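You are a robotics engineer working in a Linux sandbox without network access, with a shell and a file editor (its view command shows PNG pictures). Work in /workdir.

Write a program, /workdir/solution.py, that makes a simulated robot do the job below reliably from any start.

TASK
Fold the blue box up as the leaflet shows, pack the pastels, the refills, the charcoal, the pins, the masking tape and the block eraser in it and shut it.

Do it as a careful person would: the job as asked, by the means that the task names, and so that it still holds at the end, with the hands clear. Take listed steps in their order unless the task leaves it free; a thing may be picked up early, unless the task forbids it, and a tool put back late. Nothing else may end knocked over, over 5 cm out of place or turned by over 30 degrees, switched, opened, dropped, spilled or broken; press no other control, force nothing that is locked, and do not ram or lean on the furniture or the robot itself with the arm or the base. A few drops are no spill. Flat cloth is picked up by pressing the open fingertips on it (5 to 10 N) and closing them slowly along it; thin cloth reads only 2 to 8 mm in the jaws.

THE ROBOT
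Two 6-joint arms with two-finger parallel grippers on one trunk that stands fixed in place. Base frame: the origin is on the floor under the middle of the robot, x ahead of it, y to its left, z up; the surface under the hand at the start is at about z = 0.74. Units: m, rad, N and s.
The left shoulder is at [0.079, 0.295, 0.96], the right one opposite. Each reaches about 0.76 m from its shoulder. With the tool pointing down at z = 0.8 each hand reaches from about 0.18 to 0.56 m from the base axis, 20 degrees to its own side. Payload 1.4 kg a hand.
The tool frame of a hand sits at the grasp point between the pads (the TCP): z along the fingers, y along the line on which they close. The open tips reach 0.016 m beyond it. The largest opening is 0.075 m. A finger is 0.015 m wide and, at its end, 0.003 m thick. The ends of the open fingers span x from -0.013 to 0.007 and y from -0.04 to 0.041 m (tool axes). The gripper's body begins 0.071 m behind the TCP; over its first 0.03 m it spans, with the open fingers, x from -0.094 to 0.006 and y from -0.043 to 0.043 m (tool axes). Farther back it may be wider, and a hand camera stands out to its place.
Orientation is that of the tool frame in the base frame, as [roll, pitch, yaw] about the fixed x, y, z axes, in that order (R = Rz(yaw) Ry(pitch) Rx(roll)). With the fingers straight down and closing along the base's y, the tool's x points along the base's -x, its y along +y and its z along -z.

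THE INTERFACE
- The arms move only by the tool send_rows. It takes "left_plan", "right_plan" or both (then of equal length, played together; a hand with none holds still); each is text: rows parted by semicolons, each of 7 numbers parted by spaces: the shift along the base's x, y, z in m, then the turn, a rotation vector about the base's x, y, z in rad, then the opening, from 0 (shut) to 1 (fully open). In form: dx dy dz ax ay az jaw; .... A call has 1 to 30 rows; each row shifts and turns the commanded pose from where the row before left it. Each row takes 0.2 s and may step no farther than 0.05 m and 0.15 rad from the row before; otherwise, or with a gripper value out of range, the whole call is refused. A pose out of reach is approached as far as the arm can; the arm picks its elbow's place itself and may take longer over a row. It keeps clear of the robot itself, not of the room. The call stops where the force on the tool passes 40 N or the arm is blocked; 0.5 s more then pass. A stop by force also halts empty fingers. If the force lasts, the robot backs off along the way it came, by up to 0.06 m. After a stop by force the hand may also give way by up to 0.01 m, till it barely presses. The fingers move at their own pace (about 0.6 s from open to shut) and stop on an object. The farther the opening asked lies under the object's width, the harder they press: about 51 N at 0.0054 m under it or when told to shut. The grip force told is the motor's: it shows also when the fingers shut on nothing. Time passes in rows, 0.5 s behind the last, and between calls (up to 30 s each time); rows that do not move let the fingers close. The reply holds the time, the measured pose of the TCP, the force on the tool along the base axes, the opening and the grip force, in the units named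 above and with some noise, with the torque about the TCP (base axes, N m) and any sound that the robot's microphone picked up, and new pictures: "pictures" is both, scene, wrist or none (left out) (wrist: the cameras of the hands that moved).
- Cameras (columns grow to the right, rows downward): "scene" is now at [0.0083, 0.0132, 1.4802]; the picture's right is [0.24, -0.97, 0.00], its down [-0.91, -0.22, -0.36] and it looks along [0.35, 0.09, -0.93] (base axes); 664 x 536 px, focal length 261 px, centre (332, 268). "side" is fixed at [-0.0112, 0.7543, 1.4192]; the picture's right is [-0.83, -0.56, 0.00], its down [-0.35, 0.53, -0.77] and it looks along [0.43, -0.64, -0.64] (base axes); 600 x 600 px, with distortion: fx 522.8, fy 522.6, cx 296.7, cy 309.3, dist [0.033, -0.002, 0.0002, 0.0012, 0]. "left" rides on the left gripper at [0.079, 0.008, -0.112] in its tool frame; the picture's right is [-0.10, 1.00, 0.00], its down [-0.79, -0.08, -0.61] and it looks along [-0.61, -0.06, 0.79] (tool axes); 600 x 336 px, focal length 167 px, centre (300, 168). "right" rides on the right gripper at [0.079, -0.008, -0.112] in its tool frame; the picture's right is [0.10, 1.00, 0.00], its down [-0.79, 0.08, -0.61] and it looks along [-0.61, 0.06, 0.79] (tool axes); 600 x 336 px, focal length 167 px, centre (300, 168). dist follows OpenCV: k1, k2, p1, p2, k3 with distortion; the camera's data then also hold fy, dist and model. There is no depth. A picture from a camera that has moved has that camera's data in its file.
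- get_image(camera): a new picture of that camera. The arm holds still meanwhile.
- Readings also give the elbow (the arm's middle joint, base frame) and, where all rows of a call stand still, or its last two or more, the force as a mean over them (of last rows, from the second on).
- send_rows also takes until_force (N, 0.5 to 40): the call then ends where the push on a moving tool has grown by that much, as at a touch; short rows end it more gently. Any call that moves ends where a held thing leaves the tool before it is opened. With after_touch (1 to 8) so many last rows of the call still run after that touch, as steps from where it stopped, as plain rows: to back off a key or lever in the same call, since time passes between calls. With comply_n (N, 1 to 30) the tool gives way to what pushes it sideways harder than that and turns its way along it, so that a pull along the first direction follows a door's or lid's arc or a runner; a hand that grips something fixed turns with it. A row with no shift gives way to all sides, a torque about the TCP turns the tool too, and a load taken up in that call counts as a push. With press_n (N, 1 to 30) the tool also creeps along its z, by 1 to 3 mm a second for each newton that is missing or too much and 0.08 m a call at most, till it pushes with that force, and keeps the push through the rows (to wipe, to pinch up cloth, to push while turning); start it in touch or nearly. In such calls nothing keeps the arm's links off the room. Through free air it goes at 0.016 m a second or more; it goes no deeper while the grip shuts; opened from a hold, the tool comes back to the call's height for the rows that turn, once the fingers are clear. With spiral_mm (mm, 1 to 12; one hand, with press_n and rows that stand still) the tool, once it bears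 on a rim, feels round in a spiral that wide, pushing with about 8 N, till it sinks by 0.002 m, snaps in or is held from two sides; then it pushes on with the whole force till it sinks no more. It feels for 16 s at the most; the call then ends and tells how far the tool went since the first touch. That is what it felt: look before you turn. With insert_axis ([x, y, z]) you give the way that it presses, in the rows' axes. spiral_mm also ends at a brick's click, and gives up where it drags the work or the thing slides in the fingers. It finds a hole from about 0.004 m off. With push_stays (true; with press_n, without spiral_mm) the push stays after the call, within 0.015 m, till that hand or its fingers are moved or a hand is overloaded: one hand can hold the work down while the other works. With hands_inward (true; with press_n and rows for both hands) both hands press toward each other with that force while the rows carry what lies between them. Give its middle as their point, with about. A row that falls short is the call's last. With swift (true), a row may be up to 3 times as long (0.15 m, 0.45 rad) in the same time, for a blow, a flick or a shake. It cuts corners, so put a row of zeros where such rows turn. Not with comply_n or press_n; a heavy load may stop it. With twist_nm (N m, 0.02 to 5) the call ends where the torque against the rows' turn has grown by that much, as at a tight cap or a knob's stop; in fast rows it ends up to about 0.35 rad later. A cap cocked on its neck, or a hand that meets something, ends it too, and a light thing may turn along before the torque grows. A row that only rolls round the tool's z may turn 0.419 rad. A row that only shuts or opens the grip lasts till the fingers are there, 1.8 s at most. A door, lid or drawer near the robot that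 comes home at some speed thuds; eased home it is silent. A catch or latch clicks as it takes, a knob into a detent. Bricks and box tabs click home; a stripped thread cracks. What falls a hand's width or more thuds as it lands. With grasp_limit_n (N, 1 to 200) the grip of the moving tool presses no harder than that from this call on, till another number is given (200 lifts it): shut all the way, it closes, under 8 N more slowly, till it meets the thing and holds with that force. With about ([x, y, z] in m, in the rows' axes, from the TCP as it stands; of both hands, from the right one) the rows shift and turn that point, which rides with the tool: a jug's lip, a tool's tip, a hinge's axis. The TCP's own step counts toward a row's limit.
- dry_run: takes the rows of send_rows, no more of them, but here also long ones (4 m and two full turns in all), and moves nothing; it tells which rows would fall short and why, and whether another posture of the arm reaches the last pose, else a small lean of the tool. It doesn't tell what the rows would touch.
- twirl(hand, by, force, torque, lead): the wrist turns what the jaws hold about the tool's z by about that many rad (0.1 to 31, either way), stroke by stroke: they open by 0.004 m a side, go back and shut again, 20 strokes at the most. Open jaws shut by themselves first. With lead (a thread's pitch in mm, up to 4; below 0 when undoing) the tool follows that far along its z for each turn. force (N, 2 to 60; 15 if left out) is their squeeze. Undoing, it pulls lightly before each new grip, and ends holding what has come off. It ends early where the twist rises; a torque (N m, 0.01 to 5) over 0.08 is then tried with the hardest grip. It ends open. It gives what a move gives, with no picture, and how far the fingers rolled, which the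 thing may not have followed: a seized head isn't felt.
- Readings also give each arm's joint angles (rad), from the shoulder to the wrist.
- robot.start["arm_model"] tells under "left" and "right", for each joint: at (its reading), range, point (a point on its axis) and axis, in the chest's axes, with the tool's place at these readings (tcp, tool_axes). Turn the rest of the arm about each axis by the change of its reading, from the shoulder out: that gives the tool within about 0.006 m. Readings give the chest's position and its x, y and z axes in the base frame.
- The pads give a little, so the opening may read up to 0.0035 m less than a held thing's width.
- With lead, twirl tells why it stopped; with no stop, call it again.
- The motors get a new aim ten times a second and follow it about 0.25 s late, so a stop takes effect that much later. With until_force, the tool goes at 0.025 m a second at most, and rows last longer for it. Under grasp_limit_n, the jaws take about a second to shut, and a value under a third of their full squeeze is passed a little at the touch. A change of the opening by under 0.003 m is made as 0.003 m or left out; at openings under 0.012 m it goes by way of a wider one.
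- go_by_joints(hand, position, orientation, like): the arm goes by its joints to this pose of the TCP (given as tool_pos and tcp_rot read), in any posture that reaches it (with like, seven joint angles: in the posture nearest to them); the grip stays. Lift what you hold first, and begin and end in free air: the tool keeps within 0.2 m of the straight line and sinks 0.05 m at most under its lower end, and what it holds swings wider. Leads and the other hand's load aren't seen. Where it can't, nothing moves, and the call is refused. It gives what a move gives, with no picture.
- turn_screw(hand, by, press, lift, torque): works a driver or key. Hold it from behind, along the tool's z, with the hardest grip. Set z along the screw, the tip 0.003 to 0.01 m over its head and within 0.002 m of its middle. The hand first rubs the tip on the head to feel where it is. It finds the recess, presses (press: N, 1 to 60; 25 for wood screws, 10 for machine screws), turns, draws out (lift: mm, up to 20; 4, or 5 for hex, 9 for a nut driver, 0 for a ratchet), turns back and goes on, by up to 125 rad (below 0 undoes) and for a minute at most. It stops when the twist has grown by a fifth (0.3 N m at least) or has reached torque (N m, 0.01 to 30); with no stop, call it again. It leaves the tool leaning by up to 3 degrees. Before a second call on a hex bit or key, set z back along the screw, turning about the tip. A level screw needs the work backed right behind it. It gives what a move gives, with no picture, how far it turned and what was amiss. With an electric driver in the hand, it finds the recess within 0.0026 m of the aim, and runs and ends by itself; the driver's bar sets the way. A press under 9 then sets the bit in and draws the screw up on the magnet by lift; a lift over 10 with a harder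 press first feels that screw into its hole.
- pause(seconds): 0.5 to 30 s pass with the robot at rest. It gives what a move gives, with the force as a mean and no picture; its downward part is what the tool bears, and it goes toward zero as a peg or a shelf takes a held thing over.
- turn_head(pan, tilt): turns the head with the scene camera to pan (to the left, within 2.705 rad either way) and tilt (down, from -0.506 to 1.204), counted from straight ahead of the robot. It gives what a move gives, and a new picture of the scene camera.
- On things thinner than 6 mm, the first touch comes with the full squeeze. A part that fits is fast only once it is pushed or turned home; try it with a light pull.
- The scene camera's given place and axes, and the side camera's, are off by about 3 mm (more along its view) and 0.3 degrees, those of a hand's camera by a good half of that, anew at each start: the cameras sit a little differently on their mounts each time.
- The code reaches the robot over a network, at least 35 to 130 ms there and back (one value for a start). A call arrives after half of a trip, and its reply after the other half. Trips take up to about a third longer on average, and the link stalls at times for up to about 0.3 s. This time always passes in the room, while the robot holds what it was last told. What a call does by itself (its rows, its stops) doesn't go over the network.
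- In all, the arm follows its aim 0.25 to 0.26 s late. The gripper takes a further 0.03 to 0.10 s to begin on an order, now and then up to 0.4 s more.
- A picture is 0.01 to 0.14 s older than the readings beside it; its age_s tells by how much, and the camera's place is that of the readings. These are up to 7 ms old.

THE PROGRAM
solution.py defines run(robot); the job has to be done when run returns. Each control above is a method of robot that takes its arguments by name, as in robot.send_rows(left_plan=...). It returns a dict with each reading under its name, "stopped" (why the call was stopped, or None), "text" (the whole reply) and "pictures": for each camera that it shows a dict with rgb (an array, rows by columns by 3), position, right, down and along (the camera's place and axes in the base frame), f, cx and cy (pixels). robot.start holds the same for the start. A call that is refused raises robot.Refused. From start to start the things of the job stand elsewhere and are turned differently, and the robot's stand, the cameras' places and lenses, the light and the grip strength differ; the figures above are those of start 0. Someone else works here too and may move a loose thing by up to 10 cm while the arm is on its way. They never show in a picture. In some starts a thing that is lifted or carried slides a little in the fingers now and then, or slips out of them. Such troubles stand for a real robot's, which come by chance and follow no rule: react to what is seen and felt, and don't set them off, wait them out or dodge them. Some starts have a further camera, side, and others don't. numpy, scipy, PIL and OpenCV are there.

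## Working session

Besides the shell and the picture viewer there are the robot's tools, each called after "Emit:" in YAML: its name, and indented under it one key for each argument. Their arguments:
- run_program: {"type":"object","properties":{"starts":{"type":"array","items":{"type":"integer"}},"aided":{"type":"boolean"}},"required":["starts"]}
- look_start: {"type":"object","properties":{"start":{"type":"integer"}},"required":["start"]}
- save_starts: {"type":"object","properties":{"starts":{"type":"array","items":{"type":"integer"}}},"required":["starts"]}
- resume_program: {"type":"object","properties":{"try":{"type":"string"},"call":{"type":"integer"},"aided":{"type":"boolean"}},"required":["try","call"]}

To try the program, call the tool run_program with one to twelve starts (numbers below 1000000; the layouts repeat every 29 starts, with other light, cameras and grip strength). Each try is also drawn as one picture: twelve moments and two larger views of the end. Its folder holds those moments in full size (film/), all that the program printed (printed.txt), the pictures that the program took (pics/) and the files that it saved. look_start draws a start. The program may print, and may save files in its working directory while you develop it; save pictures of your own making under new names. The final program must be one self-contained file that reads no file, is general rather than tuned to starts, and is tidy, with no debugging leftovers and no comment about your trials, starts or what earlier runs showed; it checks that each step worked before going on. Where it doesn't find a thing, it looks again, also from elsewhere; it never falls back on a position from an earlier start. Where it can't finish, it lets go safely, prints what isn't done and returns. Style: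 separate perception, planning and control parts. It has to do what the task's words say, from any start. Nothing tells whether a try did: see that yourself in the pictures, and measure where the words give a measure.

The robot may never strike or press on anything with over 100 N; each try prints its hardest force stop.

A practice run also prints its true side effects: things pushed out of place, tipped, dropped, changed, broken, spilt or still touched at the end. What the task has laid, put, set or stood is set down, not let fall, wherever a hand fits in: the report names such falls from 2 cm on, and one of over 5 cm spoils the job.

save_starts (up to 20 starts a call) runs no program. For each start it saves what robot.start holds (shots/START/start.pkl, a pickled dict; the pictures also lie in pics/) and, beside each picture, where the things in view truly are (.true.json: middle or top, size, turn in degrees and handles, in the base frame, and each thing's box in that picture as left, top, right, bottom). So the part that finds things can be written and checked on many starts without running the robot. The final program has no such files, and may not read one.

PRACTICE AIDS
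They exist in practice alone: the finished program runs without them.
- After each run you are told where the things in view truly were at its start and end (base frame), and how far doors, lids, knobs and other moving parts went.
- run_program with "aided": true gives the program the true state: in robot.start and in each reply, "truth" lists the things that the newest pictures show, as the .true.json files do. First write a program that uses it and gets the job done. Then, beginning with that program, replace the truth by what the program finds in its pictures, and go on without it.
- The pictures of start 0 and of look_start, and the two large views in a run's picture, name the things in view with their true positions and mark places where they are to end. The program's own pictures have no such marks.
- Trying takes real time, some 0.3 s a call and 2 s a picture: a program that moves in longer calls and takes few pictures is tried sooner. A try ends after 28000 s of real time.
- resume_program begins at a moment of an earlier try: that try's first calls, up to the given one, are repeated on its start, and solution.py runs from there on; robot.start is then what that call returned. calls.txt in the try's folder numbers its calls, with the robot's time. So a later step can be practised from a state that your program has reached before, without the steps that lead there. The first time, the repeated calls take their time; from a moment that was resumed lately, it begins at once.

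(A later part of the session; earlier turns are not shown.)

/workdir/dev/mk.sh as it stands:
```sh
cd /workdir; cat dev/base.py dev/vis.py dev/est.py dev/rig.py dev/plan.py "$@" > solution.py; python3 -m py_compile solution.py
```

```bash
cd /workdir; wc -l src/*; cat d2/mk.sh; cat src/a_geometry.py src/b_models.py
```

```text
   104 src/a_geometry.py
   225 src/b_models.py
   567 src/c_perception.py
   769 src/e_planning.py
   170 src/f_control.py
   182 src/g_workcell.py
   216 src/h_skills.py
   111 src/k_job.py
  2344 total
# mk.sh ["python settings"] : development build;  mk.sh final : the program itself
cd /workdir; python3 - "$1" <<'P'
import glob,sys
s='\n\n\n'.join(open(f).read().strip('\n') for f in sorted(glob.glob('src/[a-z]_*.py')))+'\n'
if sys.argv[1]!='final': s+=open('d2/hooks.py').read()+sys.argv[1]+'\n'
open('solution.py','w').write(s); compile(s,'solution.py','exec')
P
"""Fold the blue mailer box, pack six things in it and shut it.

The file has these parts: geometry, models, perception, planning, control, skills, job.
Lengths are in mm, forces in N and angles in degrees; only joint angles and rotation
vectors are in rad.

The box frame lies under the middle of the floor panel: u runs across the blank, away
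from the robot, v along it toward the lid, z up.  "Near" and "far" are as the robot sees
them.  The angle of a crease is 0 where the card lies flat.
"""
import itertools
import re
from copy import copy
from dataclasses import dataclass, replace
from typing import NamedTuple

import cv2
import numpy as np

# ======================================================================================
# Geometry
# ======================================================================================

DEG = np.pi / 180
X, Y, Z = np.eye(3)
ZERO = np.zeros(3)


def length(vectors):
    return np.sqrt(np.einsum("...i,...i", vectors, vectors))


def rotation(vector):
    return cv2.Rodrigues(np.asarray(vector, float))[0]


def rotation_vector(matrix):
    """Of one matrix, or of a stack of them."""
    sine = (matrix[..., [2, 0, 1], [1, 2, 0]] - matrix[..., [1, 2, 0], [2, 0, 1]]) / 2
    size = np.maximum(length(sine), 1e-12)
    return sine * (np.arctan2(size, (np.trace(matrix, 0, -2, -1) - 1) / 2) / size)[..., None]


def about(axis, degrees):
    return rotation(axis * degrees * DEG)


def frame(turn=np.eye(3), origin=ZERO):
    pose = np.eye(4)
    pose[:3, :3], pose[:3, 3] = turn, origin
    return pose


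def apply(pose, points):
    """A point or rows of points, moved by a pose or by each of a stack of poses."""
    points = np.asarray(points, float)
    shift = pose[..., :3, 3] if points.ndim == 1 else pose[..., None, :3, 3]
    return points @ pose[..., :3, :3].swapaxes(-1, -2) + shift


def invert(pose):
    return frame(pose[:3, :3].T, -pose[:3, :3].T @ pose[:3, 3])


def difference(goal, pose):
    """The shift and the rotation vector that lead from a pose to a goal."""
    turn = goal[..., :3, :3] @ pose[..., :3, :3].swapaxes(-1, -2)
    return np.concatenate([goal[..., :3, 3] - pose[..., :3, 3], rotation_vector(turn)], -1)


def blend(first, second, share):
    return twisted(share * difference(second, first), first[:3, 3]) @ first


def twisted(twist, pivot):
    """The motion that shifts by twist[:3] and turns by twist[3:] about a pivot."""
    turn = rotation(twist[3:])
    return frame(turn, pivot + twist[:3] - turn @ pivot)


def direction(degrees):
    return np.array([cos(degrees), sin(degrees)])


def heading(vector):
    return np.arctan2(vector[..., 1], vector[..., 0]) / DEG


def wrap(degrees, period=360):
    return (degrees + period / 2) % period - period / 2


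def sin(degrees):
    return np.sin(degrees * DEG)


def cos(degrees):
    return np.cos(degrees * DEG)


def lattice(*axes):
    return np.array(list(itertools.product(*axes)), float)


# ======================================================================================
# Models: the arms and the box
# ======================================================================================

HANDS = ("left", "right")
OTHER = {"left": "right", "right": "left"}
SIDE = {"left": 1, "right": -1}
JOINTS = [0, 1, 3, 4, 5, 6]             # the six that move, of the seven that are read
TABLE = 740.0
OPEN = 75.0
DOWN = np.diag([-1.0, 1.0, -1.0])       # fingers down, hand camera toward the robot
TIP = np.array([-1.5, 0.0, 16.5])       # between the fingertips, in the tool frame
TIP_CORNER = np.array([6.0, 0.0, 16.5])  # what touches first when the fingers lean forward


class Chain:
    """Kinematics of one arm, as its motors read; for one posture or for a stack of them."""

    def __init__(self, start, hand):
        model = start["arm_model"][hand]
        chest = frame(np.array(start["chest axes"]).T, 1000 * np.array(start["chest position"]))
        self.zero = np.array(model["at"])[JOINTS]
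        self.low, self.high = np.array(model["range"])[JOINTS].T
        self.points = apply(chest, 1000 * np.array(model["point"])[JOINTS])
        axes = np.array(model["axis"])[JOINTS] @ chest[:3, :3].T
        self.axes = axes / length(axes)[:, None]
        self.screws = np.zeros((6, 4, 4))
        self.screws[:, :3, :3] = np.cross(np.eye(3), self.axes[:, None])
        self.screws[:, :3, 3] = np.cross(self.points, self.axes)
        turn = rotation(rotation_vector(chest[:3, :3] @ np.array(model["tool_axes"]).T @ DOWN))
        self.tool = frame(turn @ DOWN, apply(chest, 1000 * np.array(model["tcp"])))

    def forward(self, angles):
        """The tool's pose, and a point on and the direction of each joint's axis."""
        turns = (angles - self.zero)[..., None, None]
        links = (np.eye(4) + np.sin(turns) * self.screws
                 + (1 - np.cos(turns)) * (self.screws @ self.screws))
        for joint in range(1, 6):
            links[..., joint, :, :] = links[..., joint - 1, :, :] @ links[..., joint, :, :]
        points, axes = (np.einsum("...jab,jb->...ja", links[..., :3, :3], vectors)
                        for vectors in (self.points, self.axes))
        return links[..., 5, :, :] @ self.tool, points + links[..., :3, 3], axes

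    def jacobian(self, angles):
        pose, points, axes = self.forward(angles)
        sweeps = np.cross(axes, pose[..., None, :3, 3] - points)
        return pose, np.concatenate([sweeps, axes], -1).swapaxes(-1, -2)

    def bearing(self, points):
        return heading(points - self.points[0])

    def solve(self, goal, angles=None, rounds=10):
        """The joint angles nearest to a pose, and by how much they miss it."""
        if angles is None:
            bearing = self.bearing(apply(goal, [-44, 0, -167]))
            angles = np.tile([0, 0.7, 1.5, 0.6, 1.57, 0], bearing.shape + (1,))
            swivel = wrap(bearing - self.bearing(self.points[3])) * DEG
            angles[..., 0] = self.zero[0] + swivel * self.axes[0, 2]
        weights = np.array([1, 1, 1, 200, 200, 200])
        for _ in range(rounds):
            pose, jacobian = self.jacobian(angles)
            error = weights * difference(goal, pose)
            if length(error).max() < 0.02:
                break
            rows = jacobian.swapaxes(-1, -2) * weights
            step = np.linalg.solve(rows @ rows.swapaxes(-1, -2) + 20 * np.eye(6),
                                   rows @ error[..., None])[..., 0]
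            step *= 0.5 / np.maximum(abs(step).max(-1, keepdims=True), 0.5)
            angles = np.clip(angles + step, self.low, self.high)
        return angles, length(error)

    def slack(self, angles):
        """The way left to a joint's stop or to the stretched elbow."""
        return np.minimum(np.minimum(angles - self.low, self.high - angles).min(-1),
                          angles[..., 2] - 0.55)


# The arm as balls.  On the hand: x, y, z and radius in the tool frame, the first four
# riding on the fingers.  On the links: shares of the joints' points, and radius.
HAND_BALLS = np.array([
    [-7, -23, -5, 13], [1, 6, 2, 6], [-4, 7, -51, 8], [-5, 15, -26, 14], [-76, 50, -66, 4],
    [-76, -50, -66, 4], [-5, 40, -68, 10], [-6, -44, -60, 11], [-63, 4, -93, 26],
    [-40, -7, -135, 32], [80, 0, -119, 30], [29, -5, -121, 14], [-52, 5, -184, 36]], float)
LINK_BALLS = np.array([
    [0, 0, 1, 0, 0, 0, 53], [0, 0, 0, 1, 0, 0, 50], [0, 0, .33, .67, 0, 0, 39],
    [0, 0, .67, .33, 0, 0, 44], [0, 0, 0, 0, 1, 0, 47], [0, 0, 0, .5, .5, 0, 50],
    [0, .25, .75, 0, 0, 0, 55], [0, .5, .5, 0, 0, 0, 55], [0, .75, .25, 0, 0, 0, 55]])
RADII = np.r_[HAND_BALLS[:, 3], LINK_BALLS[:, 6]]
PALM = lattice(np.linspace(-94, 6, 6), np.linspace(-43, 43, 5), [-71, -101])
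HAND_BODY = np.r_[PALM, lattice([30, 60, 80, 98], [-22, 0, 22], [-100, -135]),
                  lattice([-79, -44, -9], [-35, 0, 35], [-130, -165])]


def finger_points(gap, side, heights=(8, 20, 32, 44, 58, 72)):
    """Points on one finger (tool frame), at these distances from its tip."""
    return np.array([[x, side * (gap / 2 + y), TIP[2] - height] for height in heights
                     for x in (-9 - 0.45 * height, -1.5, 6) for y in (0, 3 + 0.28 * height)])


def hand_points(gap):
    return np.r_[HAND_BODY, finger_points(gap, 1), finger_points(gap, -1)]


def arm_balls(chain, angles, gap):
    pose, points, _ = chain.forward(angles)
    spread = np.outer([1, -1, 1, -1] + [0] * 9, Y) * np.asarray(gap)[..., None, None] / 2
    return np.concatenate([apply(pose, HAND_BALLS[:, :3] + spread), LINK_BALLS[:, :6] @ points], -2)


CARD = 2.8


@dataclass(frozen=True)
class Panel:
    """A piece of the blank, in the box frame with the blank flat."""
    parent: str
    hinge: tuple        # a point on its crease
    outward: float      # heading from the crease to the opposite edge
    outline: list

    @property
    def across(self):
        return np.r_[direction(self.outward), 0]

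    @property
    def axis(self):
        return np.cross(self.across, Z)

    @property
    def depth(self):
        """From the hinge point straight across to the opposite edge."""
        corners = np.array(self.outline) - self.hinge
        along, across = corners @ self.axis[:2], corners @ self.across[:2]
        return np.interp(0, *np.transpose(sorted(zip(along[across > 1], across[across > 1]))))

    @property
    def width(self):
        return np.ptp(np.array(self.outline) @ self.axis[:2])


def blank_panels():
    def mirrored(half):
        return half + [(-u, v) for u, v in half[::-1]]

    panels = {
        "floor": Panel("", (0, 0), 0, mirrored([(96.4, -74.1), (96.4, 74.1)])),
        "front": Panel("floor", (0, -74.1), -90, mirrored([(97.8, -121.2), (97.8, -74.1)])),
        "top": Panel("front", (0, -121.2), -90, mirrored([(93.6, -127.9), (93.6, -121.2)])),
        "inner": Panel("top", (0, -127.9), -90, mirrored([
            (36, -172.6), (37.5, -175.4), (68.5, -175.4), (70, -172.6), (90.5, -172.6),
            (93.6, -127.9)])),
        "back": Panel("floor", (0, 74.1), 90, mirrored([(96.4, 74.1), (96.4, 122)])),
        "lid": Panel("back", (0, 121.2), 90, mirrored([(92.5, 121.2), (92.5, 259.2)])),
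        "flap": Panel("lid", (0, 259.2), 90, mirrored([(87, 259.2), (75, 297.5)]))}
    for side, sign, outward in (("near", -1, 180), ("far", 1, 0)):
        for name, parent, hinge, way, outline in (
                (side, "floor", (96.4, 0), outward,
                 [(96.4, -71.5), (143.4, -71.5), (143.4, 71.5), (96.4, 71.5)]),
                (side + " front ear", side, (120, -70.8), -90,
                 [(99.6, -130), (131, -130), (141.5, -110.5), (141.5, -70.8), (99.6, -70.8)]),
                (side + " back ear", side, (120, 70.5), 90,
                 [(99.6, 70.5), (141.5, 70.5), (141.5, 105), (131, 125), (99.6, 125)]),
                (side + " wing", "lid", (92, 203), outward,
                 [(92, 127), (98.5, 128), (105, 132), (112, 139), (121, 151.5), (131, 169),
                  (131, 237), (92, 252)])):
            panels[name] = Panel(parent, (sign * hinge[0], hinge[1]), way,
                                 [(sign * u, v) for u, v in outline][::sign])
    return panels


PANELS = blank_panels()
CREASES = [name for name in PANELS if name != "floor"]
SIDES = ("near", "far")
STRIP = ("front", "top", "inner")       # the three panels of the double front wall


def lineage(name):
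    """The creases that carry a panel."""
    return [] if name == "floor" else [name] + lineage(PANELS[name].parent)


def panel_frames(angles):
    """For each panel the motion from the flat blank to where it is."""
    frames = {"floor": np.eye(4)}
    for name in CREASES:
        panel = PANELS[name]
        fold = np.r_[ZERO, panel.axis * angles.get(name, 0) * DEG]
        frames[name] = frames[panel.parent] @ twisted(fold, np.r_[panel.hinge, CARD / 2])
    return frames


def crease_moment(name, angle, rest):
    """The moment (N mm) that holds a crease at an angle beyond where it rests."""
    per_mm = np.interp(angle, [45, 86, 120, 160], [1.7, 1.25, 1.0, 0.9])
    return PANELS[name].width * per_mm * np.clip((angle - rest) / 25, 0, 1)


@dataclass(frozen=True)
class Box:
    x: float
    y: float
    yaw: float
    angles: dict

    @property
    def pose(self):
        return frame(about(Z, self.yaw), (self.x, self.y, TABLE))

    def folded(self, angles):
        return replace(self, angles={**self.angles, **angles})

    def placed(self, x, y, yaw):
        return replace(self, x=x, y=y, yaw=yaw)

    def toward(self, other, share):
        return self.placed(*(a + share * (b - a) for a, b in
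                             ((self.x, other.x), (self.y, other.y), (self.yaw, other.yaw))))

    def corners(self):
        """The corners of all panels, in the base frame."""
        frames = panel_frames(self.angles)
        return np.vstack([apply(self.pose @ frames[name], [(*p, 0) for p in panel.outline])
                          for name, panel in PANELS.items()])
```

```bash
cd /workdir; cat src/c_perception.py
```

```text
# ======================================================================================
# Perception
# ======================================================================================

class Belief:
    """A Gaussian belief about how hands and cameras lie off their readings, and about the box.

    For each arm: joint offsets, their ripple, sag, backlash, the shift and turn of the whole
    arm, and those of its camera's mount.  Then the scene camera, the box's x, y and yaw, and
    the angles of the creases.
    """
    ARM_MEAN = np.r_[[0] * 18, 0, 5e-4, 2e-4, 2e-4, 1e-4, 0, 0, 8e-4, 0, 28e-4, 25e-4, 0,
                     0, 0, 0, 0, -0.015, 0, [0] * 6]
    ARM_SPREAD = np.r_[0.007, 0.007, 0.007, 0.035, 0.025, 0.045, [12e-4] * 12, [6e-4] * 6,
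                       [2e-3] * 6, 6, 6, 2.5, 0.008, 0.011, 0.008, [1.4] * 3, [25e-4] * 3]
    LINK_MASSES = np.array([1.47, 0.98, 0.47, 0.4, 0.7])
    PARTS = {"left": slice(0, 42), "right": slice(42, 84), "scene": slice(84, 90)}
    PLACE = slice(90, 93)
    BOX = slice(90, 93 + len(CREASES))

    def __init__(self, chains):
        self.chains = chains
        self.mean = np.r_[self.ARM_MEAN, self.ARM_MEAN, np.zeros(9 + len(CREASES))]
        self.cover = np.diag(np.r_[self.ARM_SPREAD, self.ARM_SPREAD, 3, 3, 5, [0.005] * 3,
                                   [10] * 3, [0.2] * len(CREASES)] ** 2)

    @property
    def box(self):
        return as_box(self.mean[self.BOX])

    def doubt(self, name):
        index = self.PLACE.stop + CREASES.index(name)
        return np.sqrt(self.cover[index, index])

    def _reset(self, index, value, spread):
        self.cover[index], self.cover[:, index] = 0, 0
        self.mean[index], self.cover[index, index] = value, spread ** 2

    def expect_place(self, place, spread):
        for offset, (value, scale) in enumerate(zip(place, (1, 1, 0.4))):
            self._reset(self.PLACE.start + offset, value, spread * scale)

    def expect_angles(self, angles, spread):
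        for name, value in angles.items():
            self._reset(self.PLACE.stop + CREASES.index(name), value, spread)

    def loosen(self, spread):
        """The box has been touched: it may have slid, and its bent creases have crept."""
        creep = [1.0 if abs(angle) > 3 else 0.05 for angle in self.box.angles.values()]
        self.cover[self.BOX, self.BOX] += np.diag(np.r_[spread, spread, 0.4 * spread, creep] ** 2)

    def _effects(self, hand, angles, camera=False):
        """How each parameter of an arm moves its tool, or its camera, at these joint angles."""
        pose, points, axes = self.chains[hand].forward(angles)
        place = pose[:3, 3]
        jacobian = np.vstack([np.cross(axes, place - points).T, axes.T])
        centres = np.array([points[1:3].mean(0), points[2:4].mean(0), points[3], points[5],
                            apply(pose, [-44, 0, -90])])
        weight = np.array([0] + [
            np.cross(self.LINK_MASSES[j - 1:] @ (centres[j - 1:] - points[j]), -0.00981 * Z)
            @ axes[j] for j in range(1, 6)])

        def mounted(turn, pivot):
            return np.block([[turn, np.cross(turn.T, place - pivot).T], [np.zeros((3, 3)), turn]])

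        return np.c_[jacobian, jacobian * np.sin(2 * angles), jacobian * np.cos(2 * angles),
                     jacobian * weight, jacobian * np.tanh(weight / 0.1),
                     mounted(np.eye(3), points[0]),
                     mounted(pose[:3, :3], apply(pose, [79, 0, -112])) * camera]

    def _offset(self, hand, angles):
        return self._effects(hand, angles) @ self.mean[self.PARTS[hand]]

    def tool_pose(self, hand, angles):
        """Where the tool truly is at these readings."""
        pose = self.chains[hand].forward(angles)[0]
        return twisted(self._offset(hand, angles), pose[:3, 3]) @ pose

    def true_chain(self, hand):
        """The arm's kinematics with its joints' offsets taken in: near enough for planning."""
        chain = copy(self.chains[hand])
        chain.zero = chain.zero - self.mean[self.PARTS[hand]][:6]
        return chain

    def readings_for(self, hand, goal, angles):
        """The readings, near the given ones, at which the tool truly has a pose."""
        for _ in range(3):
            before = angles
            pose = twisted(-self._offset(hand, angles), goal[:3, 3]) @ goal
            angles, miss = self.chains[hand].solve(pose, angles)
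            if abs(angles - before).max() < 0.02:
                break
        return angles, miss

    def camera_link(self, name, angles):
        """How the belief moves a camera: (matrix, noise of one picture, pivot)."""
        link = np.zeros((6, len(self.mean)))
        if name not in HANDS:
            link[:, self.PARTS[name]] = np.eye(6)
            return link, np.diag([1e-3] * 3 + [1e-6] * 3) ** 2, None
        link[:, self.PARTS[name]] = self._effects(name, angles, camera=True)
        pose, jacobian = self.chains[name].jacobian(angles)
        noise = jacobian @ jacobian.T * 0.0016 ** 2 + np.diag([0.1] * 3 + [0.0012] * 3) ** 2
        return link, noise, pose[:3, 3]

    def prior(self, views):
        """The belief about the views' cameras and the box: (matrix, mean, covariance)."""
        link = np.vstack([view.link for view in views] + [np.eye(len(self.mean))[self.BOX]])
        cover = link @ self.cover @ link.T
        for k, view in enumerate(views):
            cover[6 * k:6 * k + 6, 6 * k:6 * k + 6] += view.noise
        return link, link @ self.mean, cover

    def absorb(self, views, fit):
        link, mean, cover = self.prior(views)
        gain = np.linalg.solve(cover, link @ self.cover).T
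        self.mean = self.mean + gain @ (fit.values - mean)
        self.cover = self.cover - gain @ (cover - fit.cover) @ gain.T
        self.cover = (self.cover + self.cover.T) / 2

    def absorb_mount(self, hand, slopes, errors, spread):
        """Take in pixel errors that a shift of the hand's camera on its mount explains."""
        link = np.zeros((len(errors), len(self.mean)))
        link[:, self.PARTS[hand].stop - 6:self.PARTS[hand].stop - 3] = slopes
        cover = link @ self.cover @ link.T + spread ** 2 * np.eye(len(errors))
        gain = np.linalg.solve(cover, link @ self.cover).T
        self.mean = self.mean + gain @ (errors - link @ self.mean)
        self.cover = self.cover - gain @ cover @ gain.T


def as_box(values):
    return Box(*values[:3], dict(zip(CREASES, values[3:])))


@dataclass
class Camera:
    pose: np.ndarray
    focal: float
    centre: np.ndarray
    shape: tuple

    def pixels(self, points):
        return self.flatten(apply(invert(self.pose), points))

    def flatten(self, local):
        return self.focal * local[..., :2] / np.maximum(local[..., 2:], 1.0) + self.centre

    def on_level(self, pixel, height):
        """The point at this height that a pixel shows."""
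        ray = self.pose[:3, :3] @ np.r_[(pixel - self.centre) / self.focal, 1]
        return self.pose[:3, 3] + ray * (height - self.pose[2, 3]) / ray[2]


def sample(image, pixels, beyond=0):
    pixels = pixels.astype(np.float32)
    return cv2.remap(image, pixels[..., 0], pixels[..., 1], cv2.INTER_LINEAR, borderValue=beyond)


def blur(image, sigma):
    return cv2.GaussianBlur(image, (0, 0), sigma)


class View:
    """A picture, its camera, and which of its pixels show blue card or the robot."""

    def __init__(self, name, picture, belief, postures):
        self.name = name
        axes = np.array([picture["right"], picture["down"], picture["along"]], float).T
        left, _, right = np.linalg.svd(axes)
        self.told = Camera(frame(left @ right, 1000 * np.array(picture["position"])), picture["f"],
                           np.array([picture["cx"], picture["cy"]]) - 0.5, picture["rgb"].shape[:2])
        self.link, self.noise, pivot = belief.camera_link(name, postures.get(name, [None])[0])
        self.pivot = self.told.pose[:3, 3] if pivot is None else pivot
        self.camera = self.moved(self.link @ belief.mean)
        self.colour = balanced(picture["rgb"])
        smooth = blur(self.colour, 0.6)
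        blueness = (smooth[..., 2] - smooth[..., 0]) / (smooth.sum(2) + 0.15)
        self.blue = np.clip((blueness - 0.04) / 0.14, 0, 1)
        self.free = free_of_arms(self.camera, name, belief, postures)

    def moved(self, twist):
        return replace(self.told, pose=twisted(twist, self.pivot) @ self.told.pose)


def balanced(rgb):
    """The picture scaled so that the white table reads about (1, 1, 1)."""
    image = rgb.astype(np.float32)
    some = blur(image, 1.5)[::4, ::4].reshape(-1, 3)
    grey = some[np.ptp(some, axis=1) < 0.25 * some.max(1)]
    grey = grey if len(grey) > 50 else some
    bright = grey[grey.sum(1) >= np.percentile(grey.sum(1), 80)]
    return image / np.median(bright, axis=0)


def free_of_arms(camera, name, belief, postures):
    """1 where no arm can be in the picture."""
    hidden = np.zeros(camera.shape, np.uint8)
    to_camera = invert(camera.pose)
    for hand, (angles, gap) in postures.items():
        tool = to_camera @ belief.tool_pose(hand, angles)
        parts = [finger_points(gap, side, (0, 36, 80)) for side in (1, -1)] + [PALM * [1, 1.3, 1]]
        if hand != name:
            parts.append(HAND_BODY[len(PALM):])
            balls = apply(to_camera, arm_balls(belief.chains[hand], angles, gap))
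            for ball, radius in zip(balls[8:], RADII[8:] + 8):
                if ball[2] > radius:
                    cv2.circle(hidden, camera.flatten(ball).astype(int).tolist(),
                               int(radius * camera.focal * np.linalg.norm(ball) / ball[2] ** 2), 1, -1)
        for points in parts:
            local = apply(tool, points)
            if (local[:, 2] > 20).sum() > 2:
                hull = cv2.convexHull(camera.flatten(local[local[:, 2] > 20]).astype(np.int32))
                cv2.fillConvexPoly(hidden, hull, 1)
    return 1 - cv2.dilate(hidden, np.ones((7, 7), np.uint8)).astype(np.float32)


# ---- the box in a picture ------------------------------------------------------------

def panel_edges(name):
    """(start, end, whether the edge is cut rather than creased) round a panel."""
    hinges = [p for key, p in PANELS.items() if key != "floor" and name in (key, p.parent)]
    corners = np.array(PANELS[name].outline, float)
    return [(a, b, not any(abs((np.array([a, b]) - p.hinge) @ p.across[:2]).max() < 1.6
                           for p in hinges))
            for a, b in zip(corners, np.roll(corners, -1, 0))]


def edge_marks():
    """Points along all edges: their panel's number, place and direction."""
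    marks = []
    for number, name in enumerate(PANELS):
        for start, end, _ in EDGES[name]:
            count = int(length(end - start) / 4)
            marks += [[number, *(start + (end - start) * (k + 0.5) / count), CARD / 2,
                       *(end - start) / length(end - start), 0] for k in range(count)]
    marks = np.array(marks)
    return marks[:, 0].astype(int), marks[:, 1:4], marks[:, 4:]


EDGES = {name: panel_edges(name) for name in PANELS}
MARK_PANEL, MARK_PLACE, MARK_WAY = edge_marks()
CARRIED = np.array([[crease in lineage(name) for crease in CREASES] for name in PANELS])


def render(camera, box, fine=2):
    """The box as a camera sees it: the share of blue in each pixel, and inverse depth."""
    height, width = np.array(camera.shape) * fine
    blue, nearness = np.zeros((2, height, width), np.float32)

    def paint(corners, normal, value):
        if corners[:, 2].min() < 15:
            corners = cut_off(corners, 15)
        if len(corners) < 3:
            return
        pixels = (camera.flatten(corners) + 0.5) * fine - 0.5
        left, top = np.maximum(pixels.min(0).astype(int), 0)
        right, bottom = np.minimum(pixels.max(0).astype(int) + 2, (width, height))
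        if right <= left or bottom <= top:
            return
        mask = np.zeros((bottom - top, right - left), np.uint8)
        cv2.fillPoly(mask, [np.round((pixels - (left, top)) * 16).astype(np.int32)], 1, shift=4)
        plane = (normal / (normal @ corners[0])).astype(np.float32)
        across, down = [(((np.arange(a, b) + 0.5) / fine - 0.5 - c) / camera.focal).astype(np.float32)
                        for a, b, c in zip((left, top), (right, bottom), camera.centre)]
        near = np.minimum(plane[0] * across + (plane[1] * down + plane[2])[:, None],
                          np.float32(1 / corners[:, 2].min()))
        front = (mask > 0) & (near > nearness[top:bottom, left:right])
        np.copyto(nearness[top:bottom, left:right], near, where=front)
        np.copyto(blue[top:bottom, left:right], np.float32(value), where=front)

    to_camera = invert(camera.pose) @ box.pose
    for name, fold in panel_frames(box.angles).items():
        pose = to_camera @ fold
        normal = pose[:3, 2]
        under = apply(pose, [(*corner, 0) for corner in PANELS[name].outline])
        over = under + CARD * normal
        if normal @ under[0] > 0:
            paint(under, normal, 1)
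        if normal @ over[0] < 0:
            paint(over, normal, 1)
        for k, (start, end, cut) in enumerate(EDGES[name]):
            outward = pose[:3, :2] @ [end[1] - start[1], start[0] - end[0]]
            if outward @ under[k] < 0:
                following = (k + 1) % len(under)
                paint(np.array([under[k], under[following], over[following], over[k]]),
                      outward, not cut)
    size = camera.shape[::-1]
    return (cv2.resize(blue, size, interpolation=cv2.INTER_AREA),
            cv2.resize(nearness, size, interpolation=cv2.INTER_NEAREST))


def cut_off(corners, depth):
    """The part of a polygon that lies deeper than this."""
    kept = []
    for a, b in zip(corners, np.roll(corners, -1, 0)):
        if a[2] >= depth:
            kept.append(a)
        if (a[2] >= depth) != (b[2] >= depth):
            kept.append(a + (b - a) * (depth - a[2]) / (b[2] - a[2]))
    return np.array(kept)


@dataclass
class Marks:
    """Edge points that should show in a view, each with the profile of blue across it."""
    index: np.ndarray
    pixel: np.ndarray
    normal: np.ndarray
    profile: np.ndarray


def profiles(image, pixel, normal, reach):
    """Three parallel cuts across each edge point, in steps of half a pixel."""
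    steps = np.arange(-reach, reach + 0.1, 0.5)[:, None]
    along = normal[:, ::-1] * [1, -1]
    return np.array([sample(image, (pixel + side * along)[:, None] + steps * normal[:, None])
                     for side in (-1.5, 0, 1.5)])


def mark_places(box, index):
    frames = np.array([box.pose @ fold for fold in panel_frames(box.angles).values()])
    frames = frames[MARK_PANEL[index]]
    return (np.einsum("nij,nj->ni", frames[:, :3, :3], MARK_PLACE[index]) + frames[:, :3, 3],
            np.einsum("nij,nj->ni", frames[:, :3, :3], MARK_WAY[index]))


def visible_marks(camera, free, box, without=()):
    blue, nearness = render(camera, box)
    index = np.flatnonzero(~CARRIED[:, [CREASES.index(name) for name in without]].any(1)[MARK_PANEL])
    place, way = mark_places(box, index)
    depth = apply(invert(camera.pose), place)[:, 2]
    pixel = camera.pixels(place)
    along = camera.pixels(place + way) - pixel
    stride = np.linalg.norm(along, axis=1)
    normal = along[:, ::-1] * [1, -1] / (stride[:, None] + 1e-9)
    cuts = profiles(blur(blue, 0.7), pixel, normal, 4)
    profile = cuts.mean(0)
    slope = np.diff(profile, axis=1) ** 2
    good = ((depth > 40) & (stride * depth > 0.25 * camera.focal)
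            & (sample(nearness, pixel[:, None])[:, 0] * (depth - 6) < 1)
            & (profiles(free, pixel, normal, 4).min((0, 2)) > 0.9)
            & (np.ptp(profile, axis=1) > 0.3)
            & (abs(cuts[0] - cuts[2]).max(1) < 0.5 * np.ptp(profile, axis=1))
            & (slope[:, 3:-3].sum(1) > 0.6 * slope.sum(1)))
    return Marks(index[good], pixel[good], normal[good], profile[good])


def match_marks(view, marks, reach):
    """How far along its normal each mark's profile is found, and whether it is."""
    seen = profiles(view.blue, marks.pixel, marks.normal, reach + 4).mean(0)
    windows = np.lib.stride_tricks.sliding_window_view(seen, marks.profile.shape[1], axis=1)
    wanted = marks.profile - marks.profile.mean(1, keepdims=True)
    level = windows.mean(2)
    product = np.einsum("nsk,nk->ns", windows, wanted) / wanted.shape[1]
    likeness = product / (wanted.std(1)[:, None] * windows.std(2) + 1e-6)
    shifts = np.arange(-reach, reach + 0.1, 0.5)
    usable = ((likeness > 0.75) & (product > 0.35 * wanted.var(1)[:, None])
              & (abs(level - marks.profile.mean(1, keepdims=True)) < 0.35))
    score = np.where(usable, likeness - 0.15 * (shifts / reach) ** 2, -1)
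    best, rows = score[:, 1:-1].argmax(1) + 1, np.arange(len(seen))
    before, peak, after = (likeness[rows, best + k] for k in (-1, 0, 1))
    fine = np.clip((after - before) / (2 * np.maximum(2 * peak - before - after, 1e-3)), -1, 1)
    return shifts[best] + 0.5 * fine, score[rows, best] > 0


def mark_slopes(camera, box, index, normal):
    """Pixels that marks move along their normals: per mm of their places, per value of the box."""
    place = mark_places(box, index)[0]
    local = apply(invert(camera.pose), place)
    scale = camera.focal / local[:, 2:]
    by_place = scale * np.c_[normal, -(normal * local[:, :2]).sum(1) / local[:, 2]]
    by_place = by_place @ camera.pose[:3, :3].T
    frames = panel_frames(box.angles)
    hinges = np.array([apply(box.pose @ frames[n], [*PANELS[n].hinge, CARD / 2]) for n in CREASES])
    axes = np.array([(box.pose @ frames[n])[:3, :3] @ PANELS[n].axis for n in CREASES])
    by_fold = np.einsum("nkj,nj->nk", np.cross(axes, place[:, None] - hinges), by_place)
    by_yaw = np.cross(place - box.pose[:3, 3], by_place)[:, 2]
    return place, by_place, np.c_[by_place[:, :2], by_yaw * DEG,
                                  by_fold * CARRIED[MARK_PANEL[index]] * DEG]


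@dataclass
class Fit:
    """The twists of the views' cameras followed by the values of the box, and their support."""
    values: np.ndarray
    cover: np.ndarray = None
    panel: np.ndarray = None        # of each mark that should show: its panel's number
    found: np.ndarray = None        # and whether it was found in its place

    @property
    def box(self):
        return as_box(self.values[-3 - len(CREASES):])

    def support(self, name=None):
        """The share of the edges that were found: of all, or of those a crease carries."""
        chosen = self.found if name is None else self.found[CARRIED[self.panel, CREASES.index(name)]]
        return chosen.sum() / max(len(chosen), 8 if name else 40)

    @property
    def refuted(self):
        return len(self.found) >= 60 and self.support() < 0.5


def fit_box(views, mean, cover, start, reaches, without=()):
    """Move cameras and box, against a Gaussian prior, till the box's edges lie on those seen.

    Bright surroundings eat into the blue by part of a pixel: one more unknown for each view.
    """
    count, size = len(views), len(mean)
    stiffness = np.zeros((size + count, size + count))
    stiffness[:size, :size], stiffness[size:, size:] = np.linalg.inv(cover), np.eye(count) / 0.3 ** 2
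    mean, values = np.r_[mean, [0.4] * count], np.r_[start, [0.4] * count]
    for reach in reaches:
        targets = []
        for k, view in enumerate(views):
            marks = visible_marks(view.moved(values[6 * k:6 * k + 6]), view.free,
                                  Fit(values[:size]).box, without)
            span = reach if view.name in HANDS else max(2, reach // 2)
            if len(marks.index):
                targets.append((k, marks, span, *match_marks(view, marks, span)))
        for _ in range(4):
            normal, pull, panel, found = stiffness.copy(), stiffness @ (mean - values), [], []
            box = Fit(values[:size]).box
            for k, marks, span, shift, matched in targets:
                twist = values[6 * k:6 * k + 6]
                camera = views[k].moved(twist)
                place, by_place, by_box = mark_slopes(camera, box, marks.index, marks.normal)
                slopes = np.zeros((len(place), size + count))
                slopes[:, 6 * k:6 * k + 6] = -np.c_[
                    by_place, np.cross(place - views[k].pivot - twist[:3], by_place)]
                slopes[:, 6 * count:size] = by_box
                slopes[:, size + k] = marks.profile[:, -1] - marks.profile[:, 0]
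                error = (shift + ((marks.pixel - camera.pixels(place)) * marks.normal).sum(1)
                         - slopes[:, size + k] * values[size + k])
                weight = matched / (1 + (error / max(span / 5, 0.6)) ** 2) / 0.6 ** 2
                normal += slopes.T @ (slopes * weight[:, None])
                pull += slopes.T @ (weight * error)
                panel += MARK_PANEL[marks.index].tolist()
                found += (matched & (abs(error) < 1.3)).tolist()
            values = values + np.linalg.solve(normal, pull)
    return Fit(values[:size], np.linalg.inv(normal)[:size, :size],
               np.array(panel, int), np.array(found, bool))


def likeliest_angles(views, fit, ranges):
    """Of the creases' angles within these (low, high, step), those that look most like the views."""
    cameras = [view.moved(fit.values[6 * k:6 * k + 6]) for k, view in enumerate(views)]

    def best_of(candidates, sigma):
        seen = [blur(view.blue, sigma) for view in views]

        def mismatch(angles):
            box = fit.box.folded(angles)
            return sum(((blur(render(camera, box, 1)[0], sigma + 0.2) - blue) ** 2 * view.free).sum()
                       for camera, view, blue in zip(cameras, views, seen))

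        return min(candidates, key=mismatch)

    grid = itertools.product(*(np.arange(low, high + 1, step) for low, high, step in ranges.values()))
    best = best_of([dict(zip(ranges, angles)) for angles in grid], 1.5 * len(ranges))
    for name, (_, _, step) in ranges.items():
        best = best_of([{**best, name: best[name] + step * k / 3} for k in range(-2, 3)], 1.2)
    return best


def observe_box(belief, views, ranges=None, reaches=(14, 7, 3)):
    """Fit the box to the views; creases with a range are searched for.  A good fit is kept."""
    ranges = ranges or {}
    _, mean, cover = belief.prior(views)
    fit = fit_box(views, mean, cover, mean, reaches, without=ranges)
    if ranges:
        angles = likeliest_angles(views, fit, ranges)
        belief.expect_angles(angles, 8)
        _, mean, cover = belief.prior(views)
        for name, angle in angles.items():
            fit.values[CREASES.index(name) - len(CREASES)] = angle
    fit = fit_box(views, mean, cover, fit.values, (6, 3, 2) if ranges else (2,))
    if fit.support() > 0.55:
        belief.absorb(views, fit)
    return fit




def locate_box(view, box, yaws):
    """Where, with one of these yaws, a box that is folded like this one covers most blue."""
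    seen = from_above(view.blue * view.free, view.camera, MAP_X, MAP_Y, TABLE)
    span = MAP_STEP * np.arange(-85, 86)
    seen = np.pad(seen, len(span) // 2)
    found = []
    for yaw in yaws:
        drawn = render(view.camera, replace(box, yaw=yaw), 1)[0]
        drawn = from_above(drawn, view.camera, box.x + span, box.y + span, TABLE)
        template = 2 * drawn - cv2.dilate(drawn, np.ones((9, 9), np.uint8))
        score = cv2.matchTemplate(seen, template, cv2.TM_CCORR) / max(drawn.sum(), 1)
        row, column = np.unravel_index(score.argmax(), score.shape)
        found.append((score.max(), (MAP_X[row], MAP_Y[column], yaw)))
    score, place = max(found)
    return place if score > 0.4 else None


# ---- the fingertips in a hand's own picture ------------------------------------------

FINGER_SIGHTS = np.array([[3, 40.6, 13.9], [3, -39.9, 13.9]])  # where open fingers look 6 px wide


def finger_sight(view, guess):
    """The pixel at which a finger is 6 px wide, if it stands out from a plain ground."""
    window = cv2.getRectSubPix(view.colour[..., 2].copy(), (21, 25), tuple(guess))
    window = blur(cv2.resize(window, None, fx=8, fy=8, interpolation=cv2.INTER_CUBIC), 3)
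    around = np.r_[window[:16].ravel(), window[:100, :8].ravel(), window[:100, -8:].ravel()]
    ground, finger = np.median(around), np.percentile(window[140:], 15)
    dark = window < (ground + finger) / 2
    row = np.argmax(dark.sum(1) >= 48)
    if row < 20 or ground < 1.6 * finger or np.percentile(abs(around / ground - 1), 95) > 0.2:
        return None
    return guess + (np.array([np.flatnonzero(dark[row]).mean(), row]) + 0.5) / 8 - (10.5, 12.5)


def observe_fingers(belief, view, angles):
    """Learn from the open fingers how the camera sits on its hand."""
    tool = belief.chains[view.name].forward(angles)[0]
    for point in FINGER_SIGHTS:
        guess = view.told.pixels(apply(tool, point))
        sight = finger_sight(view, guess)
        if sight is not None:
            slopes = view.told.pixels(apply(tool, point - np.eye(3))) - guess
            belief.absorb_mount(view.name, slopes.T, sight - guess, 0.6)


# ---- the table -----------------------------------------------------------------------

MAP_STEP = 4
MAP_X, MAP_Y = np.arange(120, 860, MAP_STEP), np.arange(-760, 760, MAP_STEP)


def from_above(image, camera, xs, ys, height):
    """A picture laid flat on a level: its rows run along x, its columns along y."""
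    points = np.stack(np.broadcast_arrays(xs[:, None], ys[None], height), -1)
    return sample(image, camera.pixels(points))


@dataclass
class Ground:
    """Where the box may lie."""
    edge: float             # x of the table's near edge
    limit: float            # x up to which the blank lay, so that nothing stands in the way
    distance: np.ndarray    # on the map: how far it is to the next other thing

    def room(self, points):
        rows = np.rint((points[..., 0] - MAP_X[0]) / MAP_STEP).astype(int)
        columns = np.rint((points[..., 1] - MAP_Y[0]) / MAP_STEP).astype(int)
        return self.distance[rows.clip(0, len(MAP_X) - 1), columns.clip(0, len(MAP_Y) - 1)]


def survey_ground(view, box):
    colour = from_above(view.colour, view.camera, MAP_X, MAP_Y, TABLE + 2)
    card = from_above(render(view.camera, box, 1)[0], view.camera, MAP_X, MAP_Y, TABLE + 2) > 0.2
    card = cv2.dilate(card.astype(np.uint8), np.ones((5, 5), np.uint8))
    bare = (colour.min(2) > 0.55) & (np.ptp(colour, axis=2) < 0.2 * colour.max(2))
    taken = cv2.morphologyEx((~bare & (card == 0)).astype(np.uint8), cv2.MORPH_OPEN, np.ones((3, 3)))
    ahead = abs(MAP_Y - box.y) < 300
    bright = cv2.erode((bare & (colour.min(2) > 0.72)).astype(np.uint8), np.ones((3, 3)))
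    edge = np.percentile(MAP_X[bright[:, ahead].argmax(0)], 30) - MAP_STEP
    taken[MAP_X < edge + 12] = 0
    distance = MAP_STEP * (cv2.distanceTransform(1 - taken, cv2.DIST_L2, 5) - 0.5)
    return Ground(edge, box.corners()[:, 0].max(), distance)
```

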